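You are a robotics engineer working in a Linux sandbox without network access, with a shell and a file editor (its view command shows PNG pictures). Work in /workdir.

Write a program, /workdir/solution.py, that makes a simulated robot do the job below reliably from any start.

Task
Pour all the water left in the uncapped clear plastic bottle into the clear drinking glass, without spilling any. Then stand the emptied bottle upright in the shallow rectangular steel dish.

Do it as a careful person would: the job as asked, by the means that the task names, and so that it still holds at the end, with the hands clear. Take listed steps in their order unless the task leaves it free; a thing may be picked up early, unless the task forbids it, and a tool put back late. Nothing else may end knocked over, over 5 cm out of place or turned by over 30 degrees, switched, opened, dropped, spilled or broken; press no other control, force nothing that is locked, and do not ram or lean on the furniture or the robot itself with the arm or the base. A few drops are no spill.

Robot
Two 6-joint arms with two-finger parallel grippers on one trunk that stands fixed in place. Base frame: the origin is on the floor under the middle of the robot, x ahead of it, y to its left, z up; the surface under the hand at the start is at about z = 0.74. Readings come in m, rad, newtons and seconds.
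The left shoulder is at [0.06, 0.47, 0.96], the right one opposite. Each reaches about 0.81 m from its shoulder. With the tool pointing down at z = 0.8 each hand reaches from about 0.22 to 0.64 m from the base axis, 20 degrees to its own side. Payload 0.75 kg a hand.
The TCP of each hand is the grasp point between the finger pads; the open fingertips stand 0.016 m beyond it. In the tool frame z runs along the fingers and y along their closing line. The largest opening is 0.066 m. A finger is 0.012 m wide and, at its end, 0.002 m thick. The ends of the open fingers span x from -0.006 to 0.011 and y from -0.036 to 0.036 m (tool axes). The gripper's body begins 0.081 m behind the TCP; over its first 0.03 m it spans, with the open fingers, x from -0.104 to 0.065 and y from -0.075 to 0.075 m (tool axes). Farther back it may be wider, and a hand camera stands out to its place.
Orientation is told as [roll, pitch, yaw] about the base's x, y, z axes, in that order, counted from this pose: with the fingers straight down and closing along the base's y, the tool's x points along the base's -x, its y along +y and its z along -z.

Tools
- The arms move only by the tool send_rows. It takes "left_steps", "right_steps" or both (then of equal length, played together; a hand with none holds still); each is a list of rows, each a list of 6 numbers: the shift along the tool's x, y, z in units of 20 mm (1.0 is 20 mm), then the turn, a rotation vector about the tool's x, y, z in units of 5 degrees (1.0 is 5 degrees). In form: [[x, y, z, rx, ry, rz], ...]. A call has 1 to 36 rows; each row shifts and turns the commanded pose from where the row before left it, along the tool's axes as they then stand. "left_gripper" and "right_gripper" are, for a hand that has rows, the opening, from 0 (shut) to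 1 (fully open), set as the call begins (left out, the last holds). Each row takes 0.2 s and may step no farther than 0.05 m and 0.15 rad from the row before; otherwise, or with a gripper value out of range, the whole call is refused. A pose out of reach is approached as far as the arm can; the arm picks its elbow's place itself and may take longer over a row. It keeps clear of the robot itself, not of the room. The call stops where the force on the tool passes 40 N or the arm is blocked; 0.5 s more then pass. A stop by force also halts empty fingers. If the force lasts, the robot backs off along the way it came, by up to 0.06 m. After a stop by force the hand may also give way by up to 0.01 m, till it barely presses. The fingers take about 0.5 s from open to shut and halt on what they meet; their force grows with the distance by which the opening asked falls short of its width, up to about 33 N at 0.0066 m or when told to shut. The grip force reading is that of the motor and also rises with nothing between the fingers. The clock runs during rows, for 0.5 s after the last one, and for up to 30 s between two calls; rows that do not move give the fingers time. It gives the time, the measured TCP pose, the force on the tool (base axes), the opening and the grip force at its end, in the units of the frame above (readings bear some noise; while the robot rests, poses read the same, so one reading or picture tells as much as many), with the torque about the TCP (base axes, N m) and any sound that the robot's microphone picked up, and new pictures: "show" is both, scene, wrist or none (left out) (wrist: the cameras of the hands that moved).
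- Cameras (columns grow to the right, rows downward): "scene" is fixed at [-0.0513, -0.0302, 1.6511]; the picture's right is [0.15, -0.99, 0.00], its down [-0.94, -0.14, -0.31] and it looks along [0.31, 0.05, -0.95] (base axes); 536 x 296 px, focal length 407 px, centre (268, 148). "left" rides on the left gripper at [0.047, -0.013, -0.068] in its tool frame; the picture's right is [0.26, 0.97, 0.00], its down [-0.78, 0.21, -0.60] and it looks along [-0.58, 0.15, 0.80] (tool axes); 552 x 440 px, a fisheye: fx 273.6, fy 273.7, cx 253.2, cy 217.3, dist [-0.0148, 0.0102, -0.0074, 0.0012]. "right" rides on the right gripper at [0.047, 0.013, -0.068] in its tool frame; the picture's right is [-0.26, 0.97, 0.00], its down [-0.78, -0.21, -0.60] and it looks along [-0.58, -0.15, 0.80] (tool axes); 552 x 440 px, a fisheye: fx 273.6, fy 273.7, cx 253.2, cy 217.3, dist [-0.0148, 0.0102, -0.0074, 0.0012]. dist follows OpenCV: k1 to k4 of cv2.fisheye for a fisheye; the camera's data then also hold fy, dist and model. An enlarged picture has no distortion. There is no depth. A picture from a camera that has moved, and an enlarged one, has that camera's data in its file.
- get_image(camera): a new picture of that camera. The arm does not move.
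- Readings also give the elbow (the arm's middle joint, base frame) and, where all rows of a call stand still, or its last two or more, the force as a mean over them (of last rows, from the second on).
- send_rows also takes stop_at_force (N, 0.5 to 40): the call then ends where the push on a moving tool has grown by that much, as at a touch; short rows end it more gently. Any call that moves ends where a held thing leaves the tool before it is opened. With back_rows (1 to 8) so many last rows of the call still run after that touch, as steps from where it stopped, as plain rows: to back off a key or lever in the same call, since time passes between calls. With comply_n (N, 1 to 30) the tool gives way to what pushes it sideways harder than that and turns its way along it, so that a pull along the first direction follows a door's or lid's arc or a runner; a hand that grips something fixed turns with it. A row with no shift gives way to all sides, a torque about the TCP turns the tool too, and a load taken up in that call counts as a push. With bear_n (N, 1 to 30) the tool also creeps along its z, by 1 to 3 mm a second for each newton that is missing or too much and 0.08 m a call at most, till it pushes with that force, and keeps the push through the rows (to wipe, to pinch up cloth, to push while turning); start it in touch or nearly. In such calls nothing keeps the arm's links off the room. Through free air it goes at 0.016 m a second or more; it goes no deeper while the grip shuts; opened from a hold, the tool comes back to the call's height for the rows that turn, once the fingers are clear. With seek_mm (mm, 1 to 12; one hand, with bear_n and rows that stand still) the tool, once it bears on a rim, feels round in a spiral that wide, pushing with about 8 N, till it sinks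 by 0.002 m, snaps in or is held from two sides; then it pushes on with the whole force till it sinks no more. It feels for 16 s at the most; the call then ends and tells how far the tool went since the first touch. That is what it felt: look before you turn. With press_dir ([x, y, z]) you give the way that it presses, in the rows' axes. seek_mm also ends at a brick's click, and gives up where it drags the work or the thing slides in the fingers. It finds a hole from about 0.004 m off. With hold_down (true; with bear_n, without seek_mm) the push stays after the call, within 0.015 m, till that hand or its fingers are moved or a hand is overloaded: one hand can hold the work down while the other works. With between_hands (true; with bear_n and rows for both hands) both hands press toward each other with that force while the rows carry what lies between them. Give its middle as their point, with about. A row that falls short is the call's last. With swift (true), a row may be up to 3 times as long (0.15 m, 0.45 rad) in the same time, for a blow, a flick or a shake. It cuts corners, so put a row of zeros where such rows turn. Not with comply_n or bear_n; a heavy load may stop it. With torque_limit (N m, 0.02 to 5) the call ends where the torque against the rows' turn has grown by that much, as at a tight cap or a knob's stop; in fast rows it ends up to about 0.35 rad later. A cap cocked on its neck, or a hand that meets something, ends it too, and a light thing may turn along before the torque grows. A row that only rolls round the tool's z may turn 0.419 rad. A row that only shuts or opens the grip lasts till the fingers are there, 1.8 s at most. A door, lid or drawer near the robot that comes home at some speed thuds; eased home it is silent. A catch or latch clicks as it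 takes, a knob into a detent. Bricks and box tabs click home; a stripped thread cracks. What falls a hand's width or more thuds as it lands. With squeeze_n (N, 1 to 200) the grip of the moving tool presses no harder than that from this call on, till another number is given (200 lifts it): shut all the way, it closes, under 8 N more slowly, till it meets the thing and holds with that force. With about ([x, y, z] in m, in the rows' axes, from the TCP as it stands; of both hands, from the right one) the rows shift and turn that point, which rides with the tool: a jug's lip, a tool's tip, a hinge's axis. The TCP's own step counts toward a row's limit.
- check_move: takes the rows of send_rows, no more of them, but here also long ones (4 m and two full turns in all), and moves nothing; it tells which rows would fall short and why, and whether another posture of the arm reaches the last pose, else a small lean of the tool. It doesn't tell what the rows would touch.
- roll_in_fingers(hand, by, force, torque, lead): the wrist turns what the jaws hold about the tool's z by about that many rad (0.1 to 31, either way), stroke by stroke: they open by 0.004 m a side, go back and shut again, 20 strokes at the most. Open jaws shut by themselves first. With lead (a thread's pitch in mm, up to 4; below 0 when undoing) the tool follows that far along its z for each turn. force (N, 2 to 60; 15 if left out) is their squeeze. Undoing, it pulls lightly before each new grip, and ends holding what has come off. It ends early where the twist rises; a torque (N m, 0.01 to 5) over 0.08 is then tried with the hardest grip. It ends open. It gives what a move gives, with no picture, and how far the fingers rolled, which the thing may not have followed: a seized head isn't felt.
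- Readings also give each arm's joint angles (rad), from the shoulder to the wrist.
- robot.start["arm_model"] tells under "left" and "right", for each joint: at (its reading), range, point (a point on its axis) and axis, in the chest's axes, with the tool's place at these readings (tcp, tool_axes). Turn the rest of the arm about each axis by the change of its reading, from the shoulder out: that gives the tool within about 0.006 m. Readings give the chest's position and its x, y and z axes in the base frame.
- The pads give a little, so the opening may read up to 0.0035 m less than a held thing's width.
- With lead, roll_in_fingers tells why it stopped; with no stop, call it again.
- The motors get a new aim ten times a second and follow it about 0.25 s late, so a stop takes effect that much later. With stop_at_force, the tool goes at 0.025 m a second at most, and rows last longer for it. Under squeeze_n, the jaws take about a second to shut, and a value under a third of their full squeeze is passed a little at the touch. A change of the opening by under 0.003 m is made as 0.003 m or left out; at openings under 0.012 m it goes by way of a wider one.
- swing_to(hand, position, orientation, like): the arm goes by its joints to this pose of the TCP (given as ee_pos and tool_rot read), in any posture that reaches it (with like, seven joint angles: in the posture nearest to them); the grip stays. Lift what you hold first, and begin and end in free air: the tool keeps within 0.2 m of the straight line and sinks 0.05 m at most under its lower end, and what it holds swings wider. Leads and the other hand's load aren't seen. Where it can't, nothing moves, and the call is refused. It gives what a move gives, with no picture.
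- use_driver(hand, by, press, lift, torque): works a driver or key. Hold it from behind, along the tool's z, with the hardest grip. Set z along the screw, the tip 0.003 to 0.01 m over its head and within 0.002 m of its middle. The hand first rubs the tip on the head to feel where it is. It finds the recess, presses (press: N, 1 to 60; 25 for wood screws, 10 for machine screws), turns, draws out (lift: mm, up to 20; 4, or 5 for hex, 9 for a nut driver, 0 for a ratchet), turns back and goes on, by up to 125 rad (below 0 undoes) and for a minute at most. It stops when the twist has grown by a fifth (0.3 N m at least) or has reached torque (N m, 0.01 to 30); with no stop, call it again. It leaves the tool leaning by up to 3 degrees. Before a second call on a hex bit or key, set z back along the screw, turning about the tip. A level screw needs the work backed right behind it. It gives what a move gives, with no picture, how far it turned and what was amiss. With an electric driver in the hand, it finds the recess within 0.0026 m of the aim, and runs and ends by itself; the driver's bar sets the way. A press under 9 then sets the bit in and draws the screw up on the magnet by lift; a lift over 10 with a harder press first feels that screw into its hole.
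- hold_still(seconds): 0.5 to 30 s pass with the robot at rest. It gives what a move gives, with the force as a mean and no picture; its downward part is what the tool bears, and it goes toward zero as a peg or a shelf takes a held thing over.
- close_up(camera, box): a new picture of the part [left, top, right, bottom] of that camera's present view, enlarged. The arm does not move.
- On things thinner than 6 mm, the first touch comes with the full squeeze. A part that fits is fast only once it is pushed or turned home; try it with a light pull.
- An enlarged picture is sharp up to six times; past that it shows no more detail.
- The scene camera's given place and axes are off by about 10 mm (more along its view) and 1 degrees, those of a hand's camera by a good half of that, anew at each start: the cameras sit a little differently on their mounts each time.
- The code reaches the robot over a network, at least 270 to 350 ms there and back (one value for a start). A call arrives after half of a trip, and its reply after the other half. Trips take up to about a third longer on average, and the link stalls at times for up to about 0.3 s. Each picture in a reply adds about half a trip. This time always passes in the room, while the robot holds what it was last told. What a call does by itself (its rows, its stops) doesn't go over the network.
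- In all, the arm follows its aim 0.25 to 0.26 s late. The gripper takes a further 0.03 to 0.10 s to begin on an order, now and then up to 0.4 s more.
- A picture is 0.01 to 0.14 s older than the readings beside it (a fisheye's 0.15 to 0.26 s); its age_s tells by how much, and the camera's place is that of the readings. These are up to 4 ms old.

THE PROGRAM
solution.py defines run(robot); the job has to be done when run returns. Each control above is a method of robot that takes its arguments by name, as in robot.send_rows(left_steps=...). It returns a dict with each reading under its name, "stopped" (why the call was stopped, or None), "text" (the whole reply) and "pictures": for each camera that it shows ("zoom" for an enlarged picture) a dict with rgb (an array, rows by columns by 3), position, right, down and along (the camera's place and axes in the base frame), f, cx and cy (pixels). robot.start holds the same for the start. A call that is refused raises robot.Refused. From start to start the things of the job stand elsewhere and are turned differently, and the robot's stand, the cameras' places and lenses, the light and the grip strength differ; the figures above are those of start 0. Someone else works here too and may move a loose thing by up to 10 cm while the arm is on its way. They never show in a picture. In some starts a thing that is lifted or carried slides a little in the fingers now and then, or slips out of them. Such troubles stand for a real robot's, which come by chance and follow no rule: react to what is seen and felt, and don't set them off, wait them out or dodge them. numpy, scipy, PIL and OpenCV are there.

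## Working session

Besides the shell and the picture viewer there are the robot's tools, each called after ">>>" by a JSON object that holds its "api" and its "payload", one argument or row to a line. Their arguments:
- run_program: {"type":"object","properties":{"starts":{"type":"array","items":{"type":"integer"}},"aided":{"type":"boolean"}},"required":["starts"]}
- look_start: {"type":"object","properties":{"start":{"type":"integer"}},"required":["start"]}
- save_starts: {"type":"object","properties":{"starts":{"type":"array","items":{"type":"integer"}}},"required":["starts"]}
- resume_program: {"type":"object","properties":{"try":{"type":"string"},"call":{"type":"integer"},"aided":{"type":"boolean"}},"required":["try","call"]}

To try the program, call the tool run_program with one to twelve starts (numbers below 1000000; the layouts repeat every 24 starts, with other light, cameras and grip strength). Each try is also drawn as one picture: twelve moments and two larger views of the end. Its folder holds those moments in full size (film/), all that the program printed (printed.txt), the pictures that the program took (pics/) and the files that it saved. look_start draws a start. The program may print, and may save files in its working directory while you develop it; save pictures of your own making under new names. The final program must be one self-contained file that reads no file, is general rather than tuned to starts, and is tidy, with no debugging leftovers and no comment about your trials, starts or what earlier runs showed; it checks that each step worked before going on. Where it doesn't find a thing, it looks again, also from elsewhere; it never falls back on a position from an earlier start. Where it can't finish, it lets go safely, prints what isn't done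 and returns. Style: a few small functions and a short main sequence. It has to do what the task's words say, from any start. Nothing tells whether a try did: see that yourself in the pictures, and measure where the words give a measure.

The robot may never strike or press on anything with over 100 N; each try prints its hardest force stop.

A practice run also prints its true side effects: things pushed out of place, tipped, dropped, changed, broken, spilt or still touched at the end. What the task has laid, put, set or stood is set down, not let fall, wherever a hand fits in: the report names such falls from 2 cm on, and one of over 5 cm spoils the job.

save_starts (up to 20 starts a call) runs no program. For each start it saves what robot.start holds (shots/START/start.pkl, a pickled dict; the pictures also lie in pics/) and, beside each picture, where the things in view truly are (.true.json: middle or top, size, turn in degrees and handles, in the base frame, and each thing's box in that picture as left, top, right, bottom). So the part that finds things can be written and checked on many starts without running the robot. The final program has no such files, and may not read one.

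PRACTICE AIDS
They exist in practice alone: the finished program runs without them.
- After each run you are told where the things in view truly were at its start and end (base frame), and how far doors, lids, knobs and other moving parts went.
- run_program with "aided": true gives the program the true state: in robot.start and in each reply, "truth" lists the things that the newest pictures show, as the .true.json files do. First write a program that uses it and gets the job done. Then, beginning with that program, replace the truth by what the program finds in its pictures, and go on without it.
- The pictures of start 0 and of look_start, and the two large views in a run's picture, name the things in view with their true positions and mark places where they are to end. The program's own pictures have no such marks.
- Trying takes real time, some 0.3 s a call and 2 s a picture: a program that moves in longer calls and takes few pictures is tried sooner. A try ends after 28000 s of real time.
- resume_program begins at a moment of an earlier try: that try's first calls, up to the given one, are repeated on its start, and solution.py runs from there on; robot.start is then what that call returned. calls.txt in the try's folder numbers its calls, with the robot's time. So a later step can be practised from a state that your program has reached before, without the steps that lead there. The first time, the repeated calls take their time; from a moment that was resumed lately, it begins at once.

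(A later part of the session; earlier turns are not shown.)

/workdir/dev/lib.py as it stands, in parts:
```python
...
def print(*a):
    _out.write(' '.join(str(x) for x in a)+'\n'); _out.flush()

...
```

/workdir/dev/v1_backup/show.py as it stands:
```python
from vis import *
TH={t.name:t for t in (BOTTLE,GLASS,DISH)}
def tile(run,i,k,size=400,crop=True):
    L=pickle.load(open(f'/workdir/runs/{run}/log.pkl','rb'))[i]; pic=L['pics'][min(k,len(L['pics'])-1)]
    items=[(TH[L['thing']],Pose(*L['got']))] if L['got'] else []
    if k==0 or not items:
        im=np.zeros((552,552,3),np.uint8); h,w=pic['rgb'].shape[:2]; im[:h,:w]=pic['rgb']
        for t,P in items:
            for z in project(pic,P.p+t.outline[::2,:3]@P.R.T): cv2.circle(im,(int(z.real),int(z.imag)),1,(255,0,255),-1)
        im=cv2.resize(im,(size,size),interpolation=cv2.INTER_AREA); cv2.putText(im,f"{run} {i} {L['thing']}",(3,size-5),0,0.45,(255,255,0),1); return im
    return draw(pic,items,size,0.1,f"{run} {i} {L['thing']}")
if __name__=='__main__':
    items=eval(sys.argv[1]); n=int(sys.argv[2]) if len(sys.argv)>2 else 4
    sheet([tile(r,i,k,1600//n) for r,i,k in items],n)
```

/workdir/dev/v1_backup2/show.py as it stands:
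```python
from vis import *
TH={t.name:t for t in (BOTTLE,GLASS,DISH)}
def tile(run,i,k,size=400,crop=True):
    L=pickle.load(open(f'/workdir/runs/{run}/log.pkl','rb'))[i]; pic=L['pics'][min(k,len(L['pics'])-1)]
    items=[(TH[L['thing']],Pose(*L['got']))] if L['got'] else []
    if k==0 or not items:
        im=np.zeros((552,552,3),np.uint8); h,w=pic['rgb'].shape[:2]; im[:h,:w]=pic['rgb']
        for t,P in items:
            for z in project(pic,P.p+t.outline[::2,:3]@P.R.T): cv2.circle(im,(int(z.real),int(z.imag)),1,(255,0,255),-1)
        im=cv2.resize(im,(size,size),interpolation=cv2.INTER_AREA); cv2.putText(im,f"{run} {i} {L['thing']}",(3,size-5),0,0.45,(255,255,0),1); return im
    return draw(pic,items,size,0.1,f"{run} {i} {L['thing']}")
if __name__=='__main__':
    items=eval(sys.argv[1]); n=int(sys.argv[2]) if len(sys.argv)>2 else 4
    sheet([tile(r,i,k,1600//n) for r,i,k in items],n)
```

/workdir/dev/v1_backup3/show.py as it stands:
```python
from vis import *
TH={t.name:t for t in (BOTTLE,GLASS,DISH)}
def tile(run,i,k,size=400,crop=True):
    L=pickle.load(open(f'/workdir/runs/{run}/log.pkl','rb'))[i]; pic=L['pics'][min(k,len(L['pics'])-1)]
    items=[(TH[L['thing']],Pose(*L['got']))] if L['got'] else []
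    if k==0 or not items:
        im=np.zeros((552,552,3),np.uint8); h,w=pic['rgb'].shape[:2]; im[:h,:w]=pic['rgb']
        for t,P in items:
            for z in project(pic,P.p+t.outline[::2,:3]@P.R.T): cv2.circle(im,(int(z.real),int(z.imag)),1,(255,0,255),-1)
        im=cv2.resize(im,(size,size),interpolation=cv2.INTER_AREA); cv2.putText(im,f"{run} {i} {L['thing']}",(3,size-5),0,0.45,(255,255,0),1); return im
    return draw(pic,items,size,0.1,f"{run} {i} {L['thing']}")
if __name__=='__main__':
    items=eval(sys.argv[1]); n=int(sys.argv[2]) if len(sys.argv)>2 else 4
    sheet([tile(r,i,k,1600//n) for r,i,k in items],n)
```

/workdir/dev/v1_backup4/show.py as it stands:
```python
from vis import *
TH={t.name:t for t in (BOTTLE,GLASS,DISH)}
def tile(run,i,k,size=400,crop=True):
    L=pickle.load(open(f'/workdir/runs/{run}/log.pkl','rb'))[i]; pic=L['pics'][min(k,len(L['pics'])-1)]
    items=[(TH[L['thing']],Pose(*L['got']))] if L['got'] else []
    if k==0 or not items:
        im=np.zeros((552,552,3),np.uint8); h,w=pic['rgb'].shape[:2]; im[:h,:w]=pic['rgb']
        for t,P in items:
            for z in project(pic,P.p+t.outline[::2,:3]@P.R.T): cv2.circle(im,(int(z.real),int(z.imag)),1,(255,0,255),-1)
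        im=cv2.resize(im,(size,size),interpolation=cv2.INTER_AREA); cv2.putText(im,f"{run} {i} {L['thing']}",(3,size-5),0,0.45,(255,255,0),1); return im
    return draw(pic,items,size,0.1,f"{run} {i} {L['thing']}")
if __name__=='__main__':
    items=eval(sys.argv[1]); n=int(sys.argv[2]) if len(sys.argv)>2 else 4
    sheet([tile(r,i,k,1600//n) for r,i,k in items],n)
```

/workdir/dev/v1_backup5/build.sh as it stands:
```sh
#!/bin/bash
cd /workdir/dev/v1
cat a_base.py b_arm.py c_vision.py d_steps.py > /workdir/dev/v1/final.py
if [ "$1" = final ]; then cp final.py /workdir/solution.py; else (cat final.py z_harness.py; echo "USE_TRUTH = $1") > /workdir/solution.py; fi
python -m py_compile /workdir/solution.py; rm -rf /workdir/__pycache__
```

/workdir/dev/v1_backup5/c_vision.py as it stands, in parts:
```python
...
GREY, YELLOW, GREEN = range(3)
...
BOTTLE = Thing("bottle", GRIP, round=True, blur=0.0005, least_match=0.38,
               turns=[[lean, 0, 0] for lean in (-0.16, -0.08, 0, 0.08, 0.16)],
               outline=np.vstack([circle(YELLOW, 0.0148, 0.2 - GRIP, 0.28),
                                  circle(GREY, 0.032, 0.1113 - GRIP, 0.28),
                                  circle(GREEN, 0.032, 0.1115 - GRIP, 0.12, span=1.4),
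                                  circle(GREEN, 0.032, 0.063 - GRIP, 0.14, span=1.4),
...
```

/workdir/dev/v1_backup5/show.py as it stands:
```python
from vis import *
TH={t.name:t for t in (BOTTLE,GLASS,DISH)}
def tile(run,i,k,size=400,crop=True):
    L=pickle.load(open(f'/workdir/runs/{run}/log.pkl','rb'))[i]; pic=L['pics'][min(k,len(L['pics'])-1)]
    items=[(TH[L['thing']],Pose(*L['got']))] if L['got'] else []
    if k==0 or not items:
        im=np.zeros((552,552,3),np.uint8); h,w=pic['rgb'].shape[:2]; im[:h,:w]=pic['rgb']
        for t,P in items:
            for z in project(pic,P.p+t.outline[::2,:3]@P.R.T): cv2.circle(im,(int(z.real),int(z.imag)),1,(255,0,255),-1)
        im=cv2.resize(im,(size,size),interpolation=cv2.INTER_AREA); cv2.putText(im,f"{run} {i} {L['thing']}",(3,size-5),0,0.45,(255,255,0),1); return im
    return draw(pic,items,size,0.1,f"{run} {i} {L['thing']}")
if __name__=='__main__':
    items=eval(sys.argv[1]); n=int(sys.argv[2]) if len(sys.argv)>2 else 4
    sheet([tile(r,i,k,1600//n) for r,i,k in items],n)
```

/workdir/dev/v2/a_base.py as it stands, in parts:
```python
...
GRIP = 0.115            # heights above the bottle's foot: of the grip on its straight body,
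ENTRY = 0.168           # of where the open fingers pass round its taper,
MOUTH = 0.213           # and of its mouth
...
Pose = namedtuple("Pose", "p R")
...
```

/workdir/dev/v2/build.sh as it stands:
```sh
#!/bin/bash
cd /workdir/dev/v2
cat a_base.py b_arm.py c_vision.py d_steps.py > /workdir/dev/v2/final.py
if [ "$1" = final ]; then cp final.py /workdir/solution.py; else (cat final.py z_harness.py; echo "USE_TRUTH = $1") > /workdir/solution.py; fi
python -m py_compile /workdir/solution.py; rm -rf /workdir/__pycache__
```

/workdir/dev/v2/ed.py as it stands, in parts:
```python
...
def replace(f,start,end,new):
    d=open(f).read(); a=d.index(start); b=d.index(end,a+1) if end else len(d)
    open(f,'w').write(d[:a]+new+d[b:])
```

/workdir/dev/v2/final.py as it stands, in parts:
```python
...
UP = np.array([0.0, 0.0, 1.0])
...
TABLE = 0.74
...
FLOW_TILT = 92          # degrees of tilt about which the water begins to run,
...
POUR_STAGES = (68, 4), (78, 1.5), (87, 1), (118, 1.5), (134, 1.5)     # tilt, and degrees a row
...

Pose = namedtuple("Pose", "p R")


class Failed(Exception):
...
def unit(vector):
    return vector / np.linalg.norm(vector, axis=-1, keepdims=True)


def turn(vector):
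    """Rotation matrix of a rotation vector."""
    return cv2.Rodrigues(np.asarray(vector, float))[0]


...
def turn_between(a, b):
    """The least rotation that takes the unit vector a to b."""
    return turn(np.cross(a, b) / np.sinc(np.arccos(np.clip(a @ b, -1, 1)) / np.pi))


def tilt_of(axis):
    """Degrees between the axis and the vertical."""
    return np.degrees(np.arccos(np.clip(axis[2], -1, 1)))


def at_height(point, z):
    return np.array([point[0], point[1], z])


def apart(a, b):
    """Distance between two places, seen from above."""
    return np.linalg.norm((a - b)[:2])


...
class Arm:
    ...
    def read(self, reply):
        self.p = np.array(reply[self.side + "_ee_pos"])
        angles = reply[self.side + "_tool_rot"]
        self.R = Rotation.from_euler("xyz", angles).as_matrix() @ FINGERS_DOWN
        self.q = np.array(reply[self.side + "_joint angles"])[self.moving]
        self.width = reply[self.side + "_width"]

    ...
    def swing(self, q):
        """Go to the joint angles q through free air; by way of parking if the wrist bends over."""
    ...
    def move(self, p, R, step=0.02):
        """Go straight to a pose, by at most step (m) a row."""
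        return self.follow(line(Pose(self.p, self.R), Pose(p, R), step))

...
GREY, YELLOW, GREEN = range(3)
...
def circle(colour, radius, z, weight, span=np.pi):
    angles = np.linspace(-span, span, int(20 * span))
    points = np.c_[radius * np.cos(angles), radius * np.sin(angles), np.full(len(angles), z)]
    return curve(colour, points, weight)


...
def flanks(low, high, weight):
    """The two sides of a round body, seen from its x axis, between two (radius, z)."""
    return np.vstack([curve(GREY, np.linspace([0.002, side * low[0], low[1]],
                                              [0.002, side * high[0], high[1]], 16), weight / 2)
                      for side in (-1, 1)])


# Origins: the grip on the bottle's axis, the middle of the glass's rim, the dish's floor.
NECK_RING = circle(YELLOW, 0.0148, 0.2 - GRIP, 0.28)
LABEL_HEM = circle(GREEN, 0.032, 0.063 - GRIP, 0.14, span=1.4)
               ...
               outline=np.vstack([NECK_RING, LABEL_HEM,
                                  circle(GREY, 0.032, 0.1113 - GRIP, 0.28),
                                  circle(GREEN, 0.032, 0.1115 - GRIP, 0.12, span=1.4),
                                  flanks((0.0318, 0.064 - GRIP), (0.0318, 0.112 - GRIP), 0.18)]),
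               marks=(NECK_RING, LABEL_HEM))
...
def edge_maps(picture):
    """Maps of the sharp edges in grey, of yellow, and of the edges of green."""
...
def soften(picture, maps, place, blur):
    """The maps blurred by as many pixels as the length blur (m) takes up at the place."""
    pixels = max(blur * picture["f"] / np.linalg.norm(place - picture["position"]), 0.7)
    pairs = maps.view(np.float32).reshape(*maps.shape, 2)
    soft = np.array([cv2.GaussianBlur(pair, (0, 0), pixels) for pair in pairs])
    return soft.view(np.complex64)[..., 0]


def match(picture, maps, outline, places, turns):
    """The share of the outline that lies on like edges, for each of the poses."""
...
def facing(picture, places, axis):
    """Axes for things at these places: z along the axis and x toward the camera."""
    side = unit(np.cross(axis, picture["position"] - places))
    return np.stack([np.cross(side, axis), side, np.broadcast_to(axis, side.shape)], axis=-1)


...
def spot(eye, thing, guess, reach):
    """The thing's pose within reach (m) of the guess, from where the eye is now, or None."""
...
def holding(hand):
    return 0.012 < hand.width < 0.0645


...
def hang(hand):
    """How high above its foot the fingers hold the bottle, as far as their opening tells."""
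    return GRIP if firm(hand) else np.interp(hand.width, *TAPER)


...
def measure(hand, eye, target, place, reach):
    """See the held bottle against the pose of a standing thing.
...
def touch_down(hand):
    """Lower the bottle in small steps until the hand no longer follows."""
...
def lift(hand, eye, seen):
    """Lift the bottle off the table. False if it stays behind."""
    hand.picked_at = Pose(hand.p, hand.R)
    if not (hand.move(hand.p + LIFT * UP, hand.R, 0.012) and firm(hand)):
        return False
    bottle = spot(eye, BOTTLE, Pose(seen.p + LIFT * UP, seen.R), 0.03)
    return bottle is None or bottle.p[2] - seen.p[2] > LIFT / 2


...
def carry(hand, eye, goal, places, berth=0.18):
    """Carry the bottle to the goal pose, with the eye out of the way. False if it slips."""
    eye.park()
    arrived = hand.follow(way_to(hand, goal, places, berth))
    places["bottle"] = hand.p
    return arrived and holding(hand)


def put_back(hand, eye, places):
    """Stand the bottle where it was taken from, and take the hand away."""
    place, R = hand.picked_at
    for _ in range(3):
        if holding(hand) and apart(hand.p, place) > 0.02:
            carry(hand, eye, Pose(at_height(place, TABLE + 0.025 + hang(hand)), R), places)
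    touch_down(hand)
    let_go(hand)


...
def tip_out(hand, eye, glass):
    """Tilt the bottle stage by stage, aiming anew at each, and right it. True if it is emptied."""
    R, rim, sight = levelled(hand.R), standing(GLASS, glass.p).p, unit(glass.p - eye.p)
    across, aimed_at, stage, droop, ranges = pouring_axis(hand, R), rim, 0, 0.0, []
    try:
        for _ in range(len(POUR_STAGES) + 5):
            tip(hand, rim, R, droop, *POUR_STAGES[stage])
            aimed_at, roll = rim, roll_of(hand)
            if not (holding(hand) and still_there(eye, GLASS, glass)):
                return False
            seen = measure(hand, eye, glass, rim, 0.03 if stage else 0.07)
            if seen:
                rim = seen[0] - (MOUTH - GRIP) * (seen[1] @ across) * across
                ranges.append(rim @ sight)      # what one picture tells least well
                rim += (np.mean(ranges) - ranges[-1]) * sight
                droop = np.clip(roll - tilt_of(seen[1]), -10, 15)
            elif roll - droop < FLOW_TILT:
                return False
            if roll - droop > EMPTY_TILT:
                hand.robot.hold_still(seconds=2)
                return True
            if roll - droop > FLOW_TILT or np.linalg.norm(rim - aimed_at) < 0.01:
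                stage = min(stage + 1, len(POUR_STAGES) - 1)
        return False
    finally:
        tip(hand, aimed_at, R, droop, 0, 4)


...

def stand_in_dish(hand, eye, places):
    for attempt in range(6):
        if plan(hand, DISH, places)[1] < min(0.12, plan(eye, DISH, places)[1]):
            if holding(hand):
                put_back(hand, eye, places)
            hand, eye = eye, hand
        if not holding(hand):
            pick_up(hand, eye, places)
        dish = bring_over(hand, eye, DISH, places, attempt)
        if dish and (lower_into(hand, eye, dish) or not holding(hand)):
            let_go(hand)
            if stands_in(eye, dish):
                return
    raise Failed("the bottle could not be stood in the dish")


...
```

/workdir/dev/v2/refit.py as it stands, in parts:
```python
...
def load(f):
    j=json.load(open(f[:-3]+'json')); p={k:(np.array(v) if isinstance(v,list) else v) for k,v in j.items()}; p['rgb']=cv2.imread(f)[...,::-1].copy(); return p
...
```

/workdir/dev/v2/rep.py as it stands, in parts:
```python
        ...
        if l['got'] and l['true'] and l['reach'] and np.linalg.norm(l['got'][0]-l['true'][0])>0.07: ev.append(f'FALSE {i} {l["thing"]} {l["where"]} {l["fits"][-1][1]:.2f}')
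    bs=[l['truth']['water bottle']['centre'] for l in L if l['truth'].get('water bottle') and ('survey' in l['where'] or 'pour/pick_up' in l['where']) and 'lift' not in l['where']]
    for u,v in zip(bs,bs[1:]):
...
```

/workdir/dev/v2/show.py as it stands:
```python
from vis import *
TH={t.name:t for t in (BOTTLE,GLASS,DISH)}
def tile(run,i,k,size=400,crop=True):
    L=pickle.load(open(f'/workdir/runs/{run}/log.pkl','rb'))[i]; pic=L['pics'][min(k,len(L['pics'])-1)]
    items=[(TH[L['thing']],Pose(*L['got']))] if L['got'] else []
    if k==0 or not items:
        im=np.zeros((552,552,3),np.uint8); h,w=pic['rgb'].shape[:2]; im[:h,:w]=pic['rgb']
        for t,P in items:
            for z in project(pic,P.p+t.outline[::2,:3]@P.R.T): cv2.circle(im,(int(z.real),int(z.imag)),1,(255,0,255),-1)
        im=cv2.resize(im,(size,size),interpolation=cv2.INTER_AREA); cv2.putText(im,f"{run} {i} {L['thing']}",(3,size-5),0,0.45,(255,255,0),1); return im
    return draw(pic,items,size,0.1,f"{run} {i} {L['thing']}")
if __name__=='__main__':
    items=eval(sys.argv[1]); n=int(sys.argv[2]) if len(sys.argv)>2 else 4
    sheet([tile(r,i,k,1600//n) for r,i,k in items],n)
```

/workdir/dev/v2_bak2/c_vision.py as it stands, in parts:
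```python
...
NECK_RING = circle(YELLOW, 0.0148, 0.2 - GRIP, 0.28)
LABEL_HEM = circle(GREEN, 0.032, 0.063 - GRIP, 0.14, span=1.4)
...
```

View /workdir/dev/w.png

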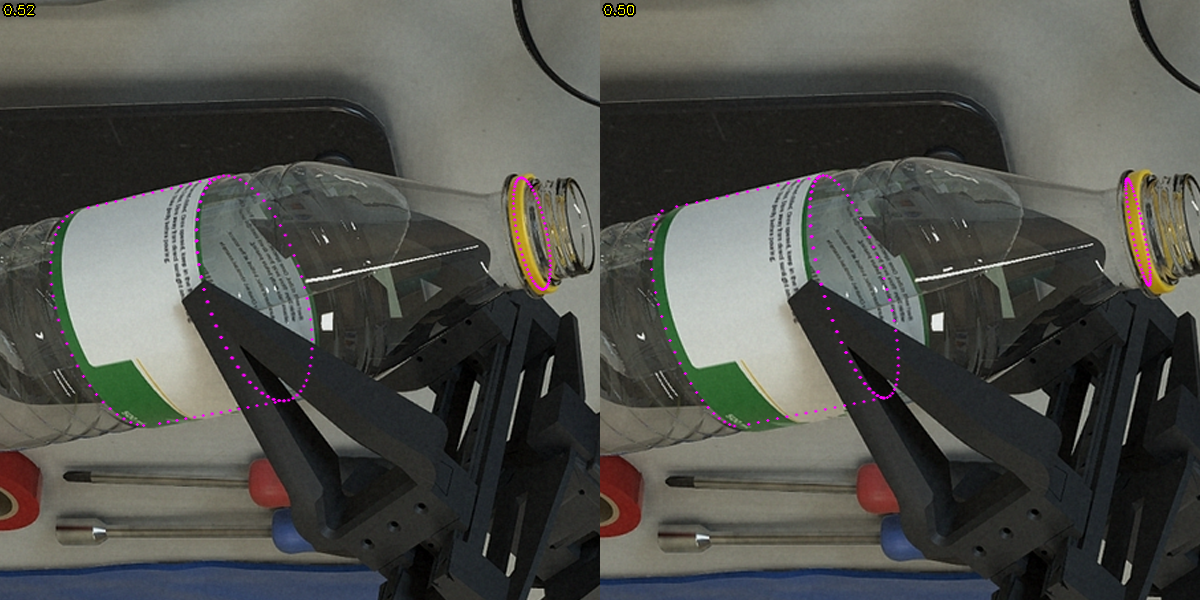

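```bash
cd /workdir/dev/v2; cat > outl.py <<'E'
from vis import *
import glob
D=[]; allr=[]
for r in sorted(sum([glob.glob('/workdir/runs/'+a+'*') for a in sys.argv[1:]],[])):
    try: L=pickle.load(open(r+'/log.pkl','rb'))
    except Exception: continue
    M=[(i,l) for i,l in enumerate(L) if 'tip_out' in l['where'] and l['thing']=='bottle' and l['got']]
    if len(M)<4: continue
    e=[];t=[]
    for i,l in M:
        s=unit(l['got'][0]-l['pics'][0]['position']); e.append((l['got'][0]-l['true'][0])@s*1000); t.append(tilt_of(l['got'][1][:,2])-l['truth']['water bottle']['tilt'])
        D.append(dict(run=r.split('/')[-1],i=i,**{k:l[k] for k in ('guess','reach','got','true','pics','arms','side')},tilt=l['truth']['water bottle']['tilt']))
    e=np.array(e)-np.median(e); t=np.array(t)-np.median(t); allr+=list(e)
    for (i,l),a,b in zip(M,e,t):
        if abs(a)>7 or abs(b)>4: print(r.split('/')[-1],i,'tilt',l['truth']['water bottle']['tilt'],'range',round(a),'tilt err',round(b),'match',round(l['fits'][-1][1],2))
print(len(allr),np.std(allr),np.percentile(np.abs(allr),[50,90,97]))
pickle.dump(D,open('/workdir/dev/pourset.pkl','wb'))
E
python outl.py 026 027 028 029 031 032 033 037
```

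```text
026_start10 18 tilt 87 range 7 tilt err 1 match 0.51
026_start15 19 tilt 84 range 10 tilt err 3 match 0.54
027_start1025 24 tilt 134 range 7 tilt err -4 match 0.51
027_start1050 17 tilt 78 range 11 tilt err 1 match 0.58
028_start1068 21 tilt 86 range 8 tilt err 3 match 0.58
028_start1068 25 tilt 133 range -8 tilt err 0 match 0.43
028_start1069 17 tilt 67 range 7 tilt err 1 match 0.61
028_start1069 23 tilt 117 range -7 tilt err 1 match 0.5
029_start1098 28 tilt 77 range 9 tilt err 2 match 0.65
032_start2005 24 tilt 119 range -11 tilt err 1 match 0.49
032_start2008 23 tilt 121 range 14 tilt err 5 match 0.58
032_start2010 21 tilt 87 range 11 tilt err 3 match 0.54
033_start2013 22 tilt 89 range 18 tilt err 2 match 0.44
033_start2015 23 tilt 120 range 4 tilt err 5 match 0.54
033_start2016 16 tilt 67 range 8 tilt err 0 match 0.54
033_start2018 25 tilt 120 range 9 tilt err 5 match 0.54
033_start2020 20 tilt 77 range 9 tilt err 3 match 0.6
037_start48121 54 tilt 78 range 14 tilt err 3 match 0.56
037_start48121 56 tilt 77 range 15 tilt err 3 match 0.54
037_start48121 58 tilt 84 range 9 tilt err 2 match 0.53
245 3.894415705653636 [1.748 5.972 9.844]
```

```bash
cd /workdir/dev/v2; sed -i "s/'pics','arms','side')}/'pics','arms','side','fits')}/" outl.py; python outl.py 026 027 028 029 031 032 033 037 >/dev/null
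cat > ev.py <<'E'
import os; os.environ['OMP_NUM_THREADS']='1'; os.environ['OPENBLAS_NUM_THREADS']='1'
from vis import *
from multiprocessing import Pool
import collections
cv2.setNumThreads(1)
D=pickle.load(open('/workdir/dev/pourset.pkl','rb'))
def fit2(picture, maps, thing, guess, shift, lean, starts=None, rc=0.003, lc=0.003):
    random = np.random.default_rng(0)
    R = facing(picture, guess.p, guess.R[:, 2]) if thing.round else guess.R
    pivot = thing.outline[:, :3].mean(axis=0)
    centre = guess.p + R @ pivot
    sight = centre - picture["position"]
    spread = np.diag([shift] * 3 + [lean, lean, 0 if thing.round else lean]) ** 2
    spread[:3, :3] += np.outer(sight, sight) * 0.02 ** 2
    cost = np.repeat([rc,lc],3) / np.repeat([0.06 * np.linalg.norm(sight), lean], 3) ** 2
    clouds = [(np.r_[sight * n, 0, l, 0], spread) for n,l in starts or [(n,0) for n in np.linspace(-0.08, 0.08, 5)]]
    for blur in np.geomspace(shift / 2 + thing.blur, thing.blur, 4):
        soft, shares = soften(picture, maps, centre, blur), []
        for k, (mean, spread) in enumerate(clouds):
            for _ in range(5):
                tries = random.multivariate_normal(mean, spread, 150, check_valid="ignore")
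                turns = R @ Rotation.from_rotvec(tries[:, 3:]).as_matrix()
                places = centre + tries[:, :3] - turns @ pivot
                matches = match(picture, soft, thing.outline, places, turns) - tries ** 2 @ cost
                best = tries[np.argsort(-matches)[:20]]
                spread = 0.3 * spread + 0.7 * (best - mean).T @ (best - mean) / len(best)
                mean = best.mean(axis=0)
            clouds[k] = mean, spread
            shares.append(matches.max())
    mean = clouds[np.argmax(shares)][0]
    R = R @ turn(mean[3:])
    return Pose(centre + mean[:3] - R @ pivot, R), max(shares)
def one(k):
    d=D[k]; first=sorted(d['fits'][:4],key=lambda f:-f[1])[len(d['pics'])-2][0]
    pose,sh=F(d['pics'][-1],Pose(*first),d); return pose.p,pose.R[:,2],sh
def evaluate(name,f,show=False):
    global F; F=f; t0=time.time()
    with Pool(2) as p: out=p.map(one,range(len(D)))
    by=collections.defaultdict(list)
    for d,(p,ax,sh) in zip(D,out):
        s=unit(p-d['pics'][0]['position']); by[d['run']].append(((p-d['true'][0])@s*1000,tilt_of(ax)-d['tilt'],sh,d['i'],d['tilt']))
    E=[]
    for r,v in by.items():
        v=np.array(v); v[:,:2]-=np.median(v[:,:2],axis=0); E.append(v)
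        if show:
            for x in v:
                if abs(x[0])>8 or abs(x[1])>4: print('   ',r,x)
    E=np.vstack(E); m=E[:,0]+E[:,1]*2.5
    print(f'{name:28s} range sd {E[:,0].std():.2f} >7: {(abs(E[:,0])>7).sum():2d} max {abs(E[:,0]).max():.0f} | tilt sd {E[:,1].std():.2f} >3.5: {(abs(E[:,1])>3.5).sum():2d} | mouth sd {m.std():.2f} >15: {(abs(m)>15).sum():2d} | match min {E[:,2].min():.2f} med {np.median(E[:,2]):.2f} {time.time()-t0:.0f}s',flush=True)
    return out
E
cat > ev1.py <<'E'
import ev
from ev import *
G=list(product((-0.06,0,0.06),(-0.14,0,0.14)))
evaluate('base',lambda pic,p,d: fit2(pic,edge_maps(pic),BOTTLE,p,0.002,0.04))
evaluate('grid',lambda pic,p,d: fit2(pic,edge_maps(pic),BOTTLE,p,0.002,0.04,G,0.003,0.0003))
def model(near,far):
    top=circle(GREY,0.032,0.1113-GRIP,1); front=top[:,0]+top[:,3]>-0.01; top[front,7]=near/front.sum(); top[~front,7]=far/(~front).sum()
    return BOTTLE._replace(outline=np.vstack([NECK_RING,LABEL_HEM,top,circle(GREEN,0.032,0.1115-GRIP,0.12,span=1.4),flanks((0.0318,0.064-GRIP),(0.0318,0.112-GRIP),0.18)]))
B=model(0.2,0.0001)
evaluate('no far',lambda pic,p,d: fit2(pic,edge_maps(pic),B,p,0.002,0.04,G,0.003,0.0003))
E
python ev1.py
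```

```text
base                         range sd 3.89 >7: 19 max 18 | tilt sd 1.09 >3.5:  5 | mouth sd 5.52 >15: 10 | match min 0.38 med 0.56 44s
grid                         range sd 4.05 >7: 21 max 18 | tilt sd 1.10 >3.5:  5 | mouth sd 5.73 >15: 10 | match min 0.38 med 0.56 74s
no far                       range sd 4.39 >7: 31 max 17 | tilt sd 1.06 >3.5:  3 | mouth sd 6.24 >15:  6 | match min 0.43 med 0.58 78s
```

```bash
cd /workdir/dev/v2; python show.py "[('033_start2013',22,1),('032_start2008',23,1),('037_start48121',56,1),('032_start2010',21,1),('033_start2018',25,1),('027_start1050',17,1)]" 3
```

```text
(no output)
```

View /workdir/dev/w.png

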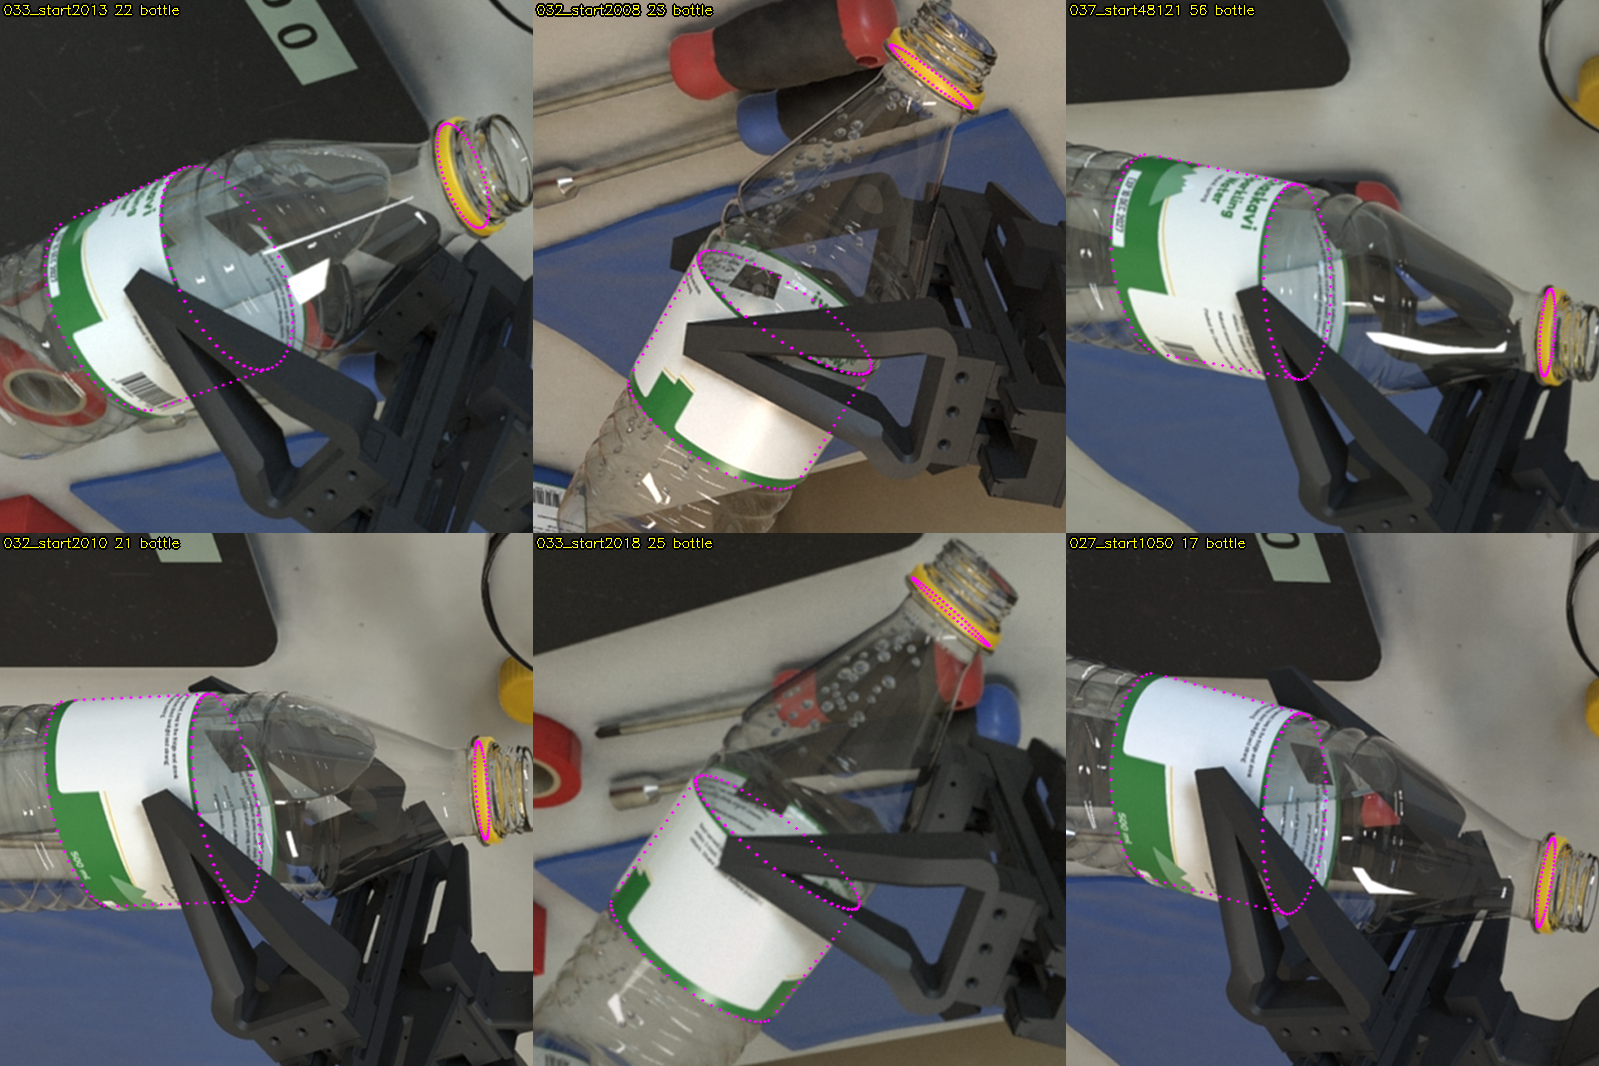

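```bash
cd /workdir/dev/v2; cat > ev2.py <<'E'
import ev
from ev import *
def far(c,r,z,w,span=1.5):
    o=circle(c,r,z,w,span); o[:,[0,3]]*=-1; return o
FL=flanks((0.0318,0.064-GRIP),(0.0318,0.112-GRIP),0.18)
def go(name,*parts):
    B=BOTTLE._replace(outline=np.vstack([LABEL_HEM,FL,circle(GREEN,0.032,0.1115-GRIP,0.12,span=1.4),*parts]))
    evaluate(name,lambda pic,p,d: fit2(pic,edge_maps(pic),B,p,0.002,0.04))
half=lambda span,r=0.0148,w=0.28:circle(YELLOW,r,0.2-GRIP,w,span)
TOP=circle(GREY,0.032,0.1113-GRIP,0.28); NEAR=circle(GREY,0.032,0.1113-GRIP,0.14,1.6)
if __name__=='__main__':
    go('half ring',half(1.7),TOP)
    go('half ring, far green',half(1.7),NEAR,far(GREEN,0.032,0.1115-GRIP,0.14))
    go('half ring, far both',half(1.7),NEAR,far(GREEN,0.032,0.1115-GRIP,0.1),far(GREY,0.032,0.1113-GRIP,0.07))
    go('full ring, far green',NECK_RING,NEAR,far(GREEN,0.032,0.1115-GRIP,0.14))
    go('half ring, no far',half(1.7),NEAR)
    go('half r16, top',half(1.7,0.0158),TOP)
    go('half ring, top, mouth',half(1.7),TOP,circle(GREY,0.0122,0.2125-GRIP,0.1))
E
python ev2.py
```

```text
half ring                    range sd 3.27 >7:  6 max 22 | tilt sd 0.86 >3.5:  4 | mouth sd 3.68 >15:  4 | match min 0.44 med 0.61 39s
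half ring, far green         range sd 2.30 >7:  3 max 19 | tilt sd 0.69 >3.5:  1 | mouth sd 2.57 >15:  1 | match min 0.43 med 0.60 39s
half ring, far both          range sd 2.72 >7:  4 max 20 | tilt sd 0.72 >3.5:  1 | mouth sd 2.85 >15:  2 | match min 0.43 med 0.60 43s
full ring, far green         range sd 3.70 >7: 15 max 18 | tilt sd 1.01 >3.5:  6 | mouth sd 4.92 >15:  9 | match min 0.38 med 0.54 45s
half ring, no far            range sd 3.54 >7: 14 max 14 | tilt sd 0.66 >3.5:  0 | mouth sd 4.11 >15:  1 | match min 0.50 med 0.66 34s
half r16, top                range sd 3.23 >7:  8 max 23 | tilt sd 0.91 >3.5:  4 | mouth sd 3.35 >15:  3 | match min 0.41 med 0.58 40s
half ring, top, mouth        range sd 2.84 >7:  5 max 21 | tilt sd 0.74 >3.5:  2 | mouth sd 2.50 >15:  1 | match min 0.41 med 0.60 51s
```

```bash
cd /workdir/dev/v2; python - <<'E'
s=open('outl.py').read()
s=s.replace("tilt=l['truth']['water bottle']['tilt']))","tilt=l['truth']['water bottle']['tilt'],glass=[(x['got'],x['true']) for x in L[:i] if x['thing']=='glass' and x['reach'] and x['got']][-1]))")
open('outl.py','w').write(s)
s=open('ev.py').read()
s=s.replace("    E=[]\n","""    E=[]; A=[]
    for d,(p,ax,sh) in zip(D,out):
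        (gp,gR),(tp,_)=d['glass']; T=turn_between(gR[:,2],UP); s=unit(p-d['pics'][0]['position'])
        A.append([(T@(p-gp)-(d['true'][0]-tp))@s*1000,tilt_of(T@ax)-d['tilt']])
    print('      abs range, tilt: mean',np.mean(A,0).round(1),'sd',np.std(A,0).round(1))
""")
open('ev.py','w').write(s)
E
python outl.py 026 027 028 029 031 032 033 037 >/dev/null
cat > ev3.py <<'E'
from ev2 import *
FG=far(GREEN,0.032,0.1115-GRIP,0.14)
go('base',NECK_RING,TOP)
go('hr fg',half(1.7),NEAR,FG)
go('hr fg mouth',half(1.7),NEAR,FG,circle(GREY,0.0122,0.2125-GRIP,0.1))
go('hr fg mouth13',half(1.7),NEAR,FG,circle(GREY,0.013,0.212-GRIP,0.1))
go('hr(.2) fg mouth',half(1.7,w=0.2),NEAR,FG,circle(GREY,0.0122,0.2125-GRIP,0.1))
go('hr1.4 fg',half(1.4),NEAR,FG)
go('hr r155 fg',half(1.6,0.0155),NEAR,FG)
go('hr fg hemgrey',half(1.7),NEAR,FG,circle(GREY,0.032,0.063-GRIP,0.1,1.5))
E
python ev3.py
```

```text
      abs range, tilt: mean [1.1 0.5] sd [6.8 1.6]
base                         range sd 3.90 >7: 19 max 17 | tilt sd 1.09 >3.5:  5 | mouth sd 5.51 >15:  9 | match min 0.38 med 0.56 44s
      abs range, tilt: mean [-0.3  0.3] sd [5.6 1.3]
hr fg                        range sd 2.30 >7:  3 max 19 | tilt sd 0.69 >3.5:  1 | mouth sd 2.57 >15:  1 | match min 0.43 med 0.60 41s
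      abs range, tilt: mean [-1.3  0.3] sd [5.7 1.3]
hr fg mouth                  range sd 2.41 >7:  2 max 20 | tilt sd 0.69 >3.5:  1 | mouth sd 2.25 >15:  1 | match min 0.40 med 0.59 51s
      abs range, tilt: mean [-1.5  0.3] sd [5.9 1.4]
hr fg mouth13                range sd 2.49 >7:  2 max 20 | tilt sd 0.70 >3.5:  1 | mouth sd 2.20 >15:  1 | match min 0.41 med 0.58 53s
      abs range, tilt: mean [-1.5  0.3] sd [5.7 1.3]
hr(.2) fg mouth              range sd 2.08 >7:  1 max 21 | tilt sd 0.69 >3.5:  1 | mouth sd 1.97 >15:  0 | match min 0.36 med 0.56 53s
      abs range, tilt: mean [-0.4  0.3] sd [5.7 1.3]
hr1.4 fg                     range sd 2.27 >7:  2 max 20 | tilt sd 0.68 >3.5:  1 | mouth sd 2.45 >15:  0 | match min 0.44 med 0.61 43s
      abs range, tilt: mean [0.4 0.4] sd [5.9 1.3]
hr r155 fg                   range sd 2.78 >7:  3 max 24 | tilt sd 0.67 >3.5:  1 | mouth sd 2.74 >15:  2 | match min 0.42 med 0.59 45s
      abs range, tilt: mean [0.1 0.2] sd [5.7 1.4]
hr fg hemgrey                range sd 2.34 >7:  3 max 20 | tilt sd 0.74 >3.5:  2 | mouth sd 2.26 >15:  0 | match min 0.42 med 0.59 48s
```

```bash
cd /workdir/dev/v2; cat > ev4.py <<'E'
from ev import *
FL=flanks((0.0318,0.064-GRIP),(0.0318,0.112-GRIP),0.18)
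def model(ring,mouth,green=0.27,grey=0.14,fl=0.18):
    R=circle(YELLOW,0.0148,0.2-GRIP,ring,1.4)
    return BOTTLE._replace(marks=(R,LABEL_HEM),outline=np.vstack([R,LABEL_HEM,flanks((0.0318,0.064-GRIP),(0.0318,0.112-GRIP),fl),circle(GREEN,0.032,0.1115-GRIP,green),circle(GREY,0.032,0.1113-GRIP,grey,1.4)]+([circle(GREY,0.0122,MOUTH-GRIP-0.0005,mouth)] if mouth else [])))
if __name__=='__main__':
  for a in ((0.28,0),(0.24,0.08),(0.24,0.08,0.22,0.14,0.24),(0.2,0.08,0.22,0.18,0.18)):
    B=model(*a); evaluate(str(a),lambda pic,p,d: fit2(pic,edge_maps(pic),B,p,0.002,0.04),True)
E
python ev4.py
```

```text
      abs range, tilt: mean [-0.3  0.3] sd [5.6 1.3]
    027_start1025 [ 21.174  -4.193   0.604  24.    134.   ]
    033_start2013 [14.924  2.336  0.511 22.    89.   ]
(0.28, 0)                    range sd 2.36 >7:  2 max 21 | tilt sd 0.71 >3.5:  1 | mouth sd 2.65 >15:  1 | match min 0.44 med 0.60 42s
      abs range, tilt: mean [-1.5  0.3] sd [5.6 1.3]
    027_start1025 [ 22.602  -3.978   0.571  24.    134.   ]
(0.24, 0.08)                 range sd 2.15 >7:  1 max 23 | tilt sd 0.67 >3.5:  1 | mouth sd 2.21 >15:  0 | match min 0.40 med 0.58 55s
      abs range, tilt: mean [-1.7  0.4] sd [5.6 1.4]
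    027_start1025 [ 22.605  -4.008   0.554  24.    134.   ]
(0.24, 0.08, 0.22, 0.14, 0.24) range sd 2.12 >7:  1 max 23 | tilt sd 0.68 >3.5:  1 | mouth sd 2.15 >15:  0 | match min 0.41 med 0.59 49s
      abs range, tilt: mean [-1.5  0.3] sd [5.6 1.3]
    027_start1025 [ 22.813  -3.821   0.552  24.    134.   ]
(0.2, 0.08, 0.22, 0.18, 0.18) range sd 2.24 >7:  1 max 23 | tilt sd 0.65 >3.5:  1 | mouth sd 2.34 >15:  0 | match min 0.39 med 0.57 56s
```

```bash
cd /workdir/dev/v2; cat > ev5.py <<'E'
from ev4 import *
import glob
B=model(0.24,0.08,0.22,0.14,0.24)
S=[]
for r in sorted(sum([glob.glob('/workdir/runs/'+a+'*') for a in ('032','033','037')],[])):
    for i,l in enumerate(pickle.load(open(r+'/log.pkl','rb'))):
        if l['thing']=='bottle' and l['reach'] and 'tip_out' not in l['where']: S.append((r.split('/')[-1],i,l))
class Eye:
    def __init__(s,pics): s.pics=pics; s.k=0
    def zoom(s,pts): s.k+=1; return s.pics[0] if s.k==1 else s.pics[-1]
def work(k):
    l=S[k][2]; got=spot(Eye(l['pics']),B,Pose(*l['guess']),l['reach'])
    if got is None: return None
    pic=l['pics'][-1]; return tuple(got),match(pic,soften(pic,edge_maps(pic),got.p,B.blur),B.outline,got.p[None],got.R[None])[0]
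with Pool(2) as p: out=p.map(work,range(len(S)),4)
by=collections.defaultdict(list)
for (r,i,l),o in zip(S,out):
    w=l['where'].replace('stand_in_dish','').replace('pour','').replace('/pick_up','')
    if (o is None)!=(l['got'] is None): print('DIFF',r,i,w,'now',o and (o[0][0]-l['true'][0],o[1]))
    elif o:
        s=unit(o[0][0]-l['pics'][0]['position']); d=(o[0][0]-l['got'][0]); a=tilt_of(l['got'][1].T@o[0][1][:,2])
        by[w].append((d@s*1000,a,o[1],l['fits'][-1][1]))
        if abs(d@s)>0.01 or a>4: print('  moved',r,i,w,(d*1000).round(),round(a),round(o[1],2),round(l['fits'][-1][1],2))
for w,v in by.items():
    v=np.array(v); print(w,len(v),'drange',v[:,0].mean().round(1),v[:,0].std().round(1),'dang',v[:,1].mean().round(1),'match new min/med',v[:,2].min().round(2),np.median(v[:,2]).round(2),'old',v[:,3].min().round(2),np.median(v[:,3]).round(2))
print(sum(o is None for o in out),'none of',len(out))
E
timeout 570 python ev5.py
```

```text
  moved 032_start2008 31 /lower_into/stands_in [  0.  10. -13.] 3 0.63 0.59
  moved 032_start2009 38 /lower_into/measure [ 0. -7. -8.] 2 0.55 0.56
survey 20 drange -1.0 1.7 dang 0.4 match new min/med 0.57 0.67 old 0.5 0.61
/find 35 drange -1.5 1.6 dang 0.3 match new min/med 0.55 0.67 old 0.55 0.67
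/close_in 70 drange 0.4 0.5 dang 0.5 match new min/med 0.5 0.62 old 0.43 0.57
/lift 35 drange -1.0 2.8 dang 0.4 match new min/med 0.53 0.6 old 0.5 0.57
/lower_into/measure 51 drange -0.5 2.9 dang 0.4 match new min/med 0.49 0.57 old 0.45 0.56
/lower_into/stands_in 20 drange 3.1 4.3 dang 0.8 match new min/med 0.48 0.56 old 0.49 0.58
/stands_in 20 drange -1.0 1.7 dang 0.3 match new min/med 0.54 0.65 old 0.54 0.65
23 none of 274
```

```bash
cd /workdir/dev/v2; python - <<'E'
def edit(f,pairs):
    s=open(f).read()
    for a,b in pairs:
        assert s.count(a)==1,a
        s=s.replace(a,b)
    open(f,'w').write(s)
edit('c_vision.py',[
('NECK_RING = circle(YELLOW, 0.0148, 0.2 - GRIP, 0.28)','NECK_RING = circle(YELLOW, 0.0148, 0.2 - GRIP, 0.24, span=1.4)'),
('''                                  circle(GREY, 0.032, 0.1113 - GRIP, 0.28),
                                  circle(GREEN, 0.032, 0.1115 - GRIP, 0.12, span=1.4),
                                  flanks((0.0318, 0.064 - GRIP), (0.0318, 0.112 - GRIP), 0.18)]),''',
'''                                  circle(GREY, 0.0122, 0.2125 - GRIP, 0.08),
                                  circle(GREY, 0.032, 0.1113 - GRIP, 0.14, span=1.4),
                                  circle(GREEN, 0.032, 0.1115 - GRIP, 0.22),
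                                  flanks((0.0318, 0.064 - GRIP), (0.0318, 0.112 - GRIP), 0.24)]),''')])
edit('a_base.py',[('Pose = namedtuple("Pose", "p R")\n','Pose = namedtuple("Pose", "p R")\nPick = namedtuple("Pick", "p R bottle view")    # the hand\'s pose, and what the eye saw from where\n')])
edit('d_steps.py',[
('    hand.picked_at = Pose(hand.p, hand.R)\n','    hand.picked_at = Pick(hand.p, hand.R, seen, eye.q)\n'),
('''def put_back(hand, eye, places):
    """Stand the bottle where it was taken from, and take the hand away."""
    place, R = hand.picked_at
    for _ in range(3):
        if holding(hand) and apart(hand.p, place) > 0.02:
            carry(hand, eye, Pose(at_height(place, TABLE + 0.025 + hang(hand)), R), places)
    touch_down(hand)
''','''def straighten(hand, eye):
    """Turn the held bottle as upright as the eye, from the same view, saw it stand."""
    place, _, stood, view = hand.picked_at
    if abs(eye.q - view).max() > 0.05:
        eye.swing(view)
    for _ in range(2):
        seen = measure(hand, eye, stood, place + (hang(hand) - GRIP) * UP, 0.05)
        if not seen or tilt_of(seen[1]) < 4:
            return
        hand.move(hand.p, turn_between(seen[1], UP) @ hand.R, 0.012)


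def put_back(hand, eye, places):
    """Stand the bottle where it was taken from, and take the hand away."""
    place, R = hand.picked_at[:2]
    for _ in range(3):
        if holding(hand) and apart(hand.p, place) > 0.02:
            carry(hand, eye, Pose(at_height(place, TABLE + 0.025 + hang(hand)), R), places)
    if holding(hand):
        with suppress(Failed, hand.robot.Refused):
            straighten(hand, eye)
    touch_down(hand)
'''),
('np.mean(ranges)','np.median(ranges)'),
('''            if roll - droop > FLOW_TILT or np.linalg.norm(rim - aimed_at) < 0.01:''',
 '''            if POUR_STAGES[stage][0] > FLOW_TILT or np.linalg.norm(rim - aimed_at) < 0.01:''')])
E
./build.sh False; awk 'length>100' final.py; python rep.py 03[237] | grep -o "[lr] clasp [0-9]*" | awk '$3<54{printf "%s%s ", $1,$3}'; echo; grep "close_in" /workdir/runs/037_start48121/out.txt | tail -7 | sed 's/   */ /g' | cut -c1-200
```

```text
l42 r41 l36 l40 l40 r43 l38 l41 r41 l43 r48 l39 r41 l34 l53 l44 l37 l39 r37 l43 l39 l41 r36 l38 l37 r43 r36 l38 l43 l42 l42 l42 l41 l44 r53 l48 
 443.0 r stand_in_dish/pick_up/close_in [ 0.328 -0.044 0.907] w 0.066 [0.25, 0.066, 0.846] 0 0.74 
 spot 66 stand_in_dish/pick_up/close_in right bottle [0.253 0.044 0.828] [-0.052 0.012 0.999] off [ 0.004 -0.022 -0.027] [0.75 0.73 0.45 0.41 0.73] 2.5s
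 447.9 r stand_in_dish/pick_up/close_in [ 0.291 -0.026 0.881] w 0.066 [0.25, 0.066, 0.846] 0 0.74 
 spot 67 stand_in_dish/pick_up/close_in right bottle [0.25 0.046 0.831] [-0.065 0.02 0.998] off [ 0. -0.02 -0.024] [0.59 0.59 0.59 0.59 0.6 ] 1.7s
 451.9 r stand_in_dish/pick_up/close_in [0.271 0.003 0.883] w 0.066 [0.25, 0.066, 0.846] 0 0.74 
 still 68 stand_in_dish/pick_up/close_in bottle 0.58 
 454.6 r stand_in_dish/pick_up/close_in [0.242 0.054 0.882] w 0.066 [0.243, 0.066, 0.847] 4 0.738 
```

```bash
cd /workdir/dev/v2; sed -i 's/^ENTRY = 0.168 /ENTRY = 0.174 /' a_base.py; ./build.sh False; cat >> /workdir/solution.py <<'E'

_straighten = straighten
def straighten(hand, eye):
    if hand.p[2] > TABLE + hang(hand) + 0.015 and apart(hand.p, hand.picked_at.p) < 0.02 and abs(eye.q - hand.picked_at.view).max() > 0.05:
        hand.move(hand.p, hand.R @ turn([0, 0.22 * (1 if hand.p[1] > 0.04 else -1), 0]), 0.012)
    _straighten(hand, eye)
E
```

```text
(no output)
```

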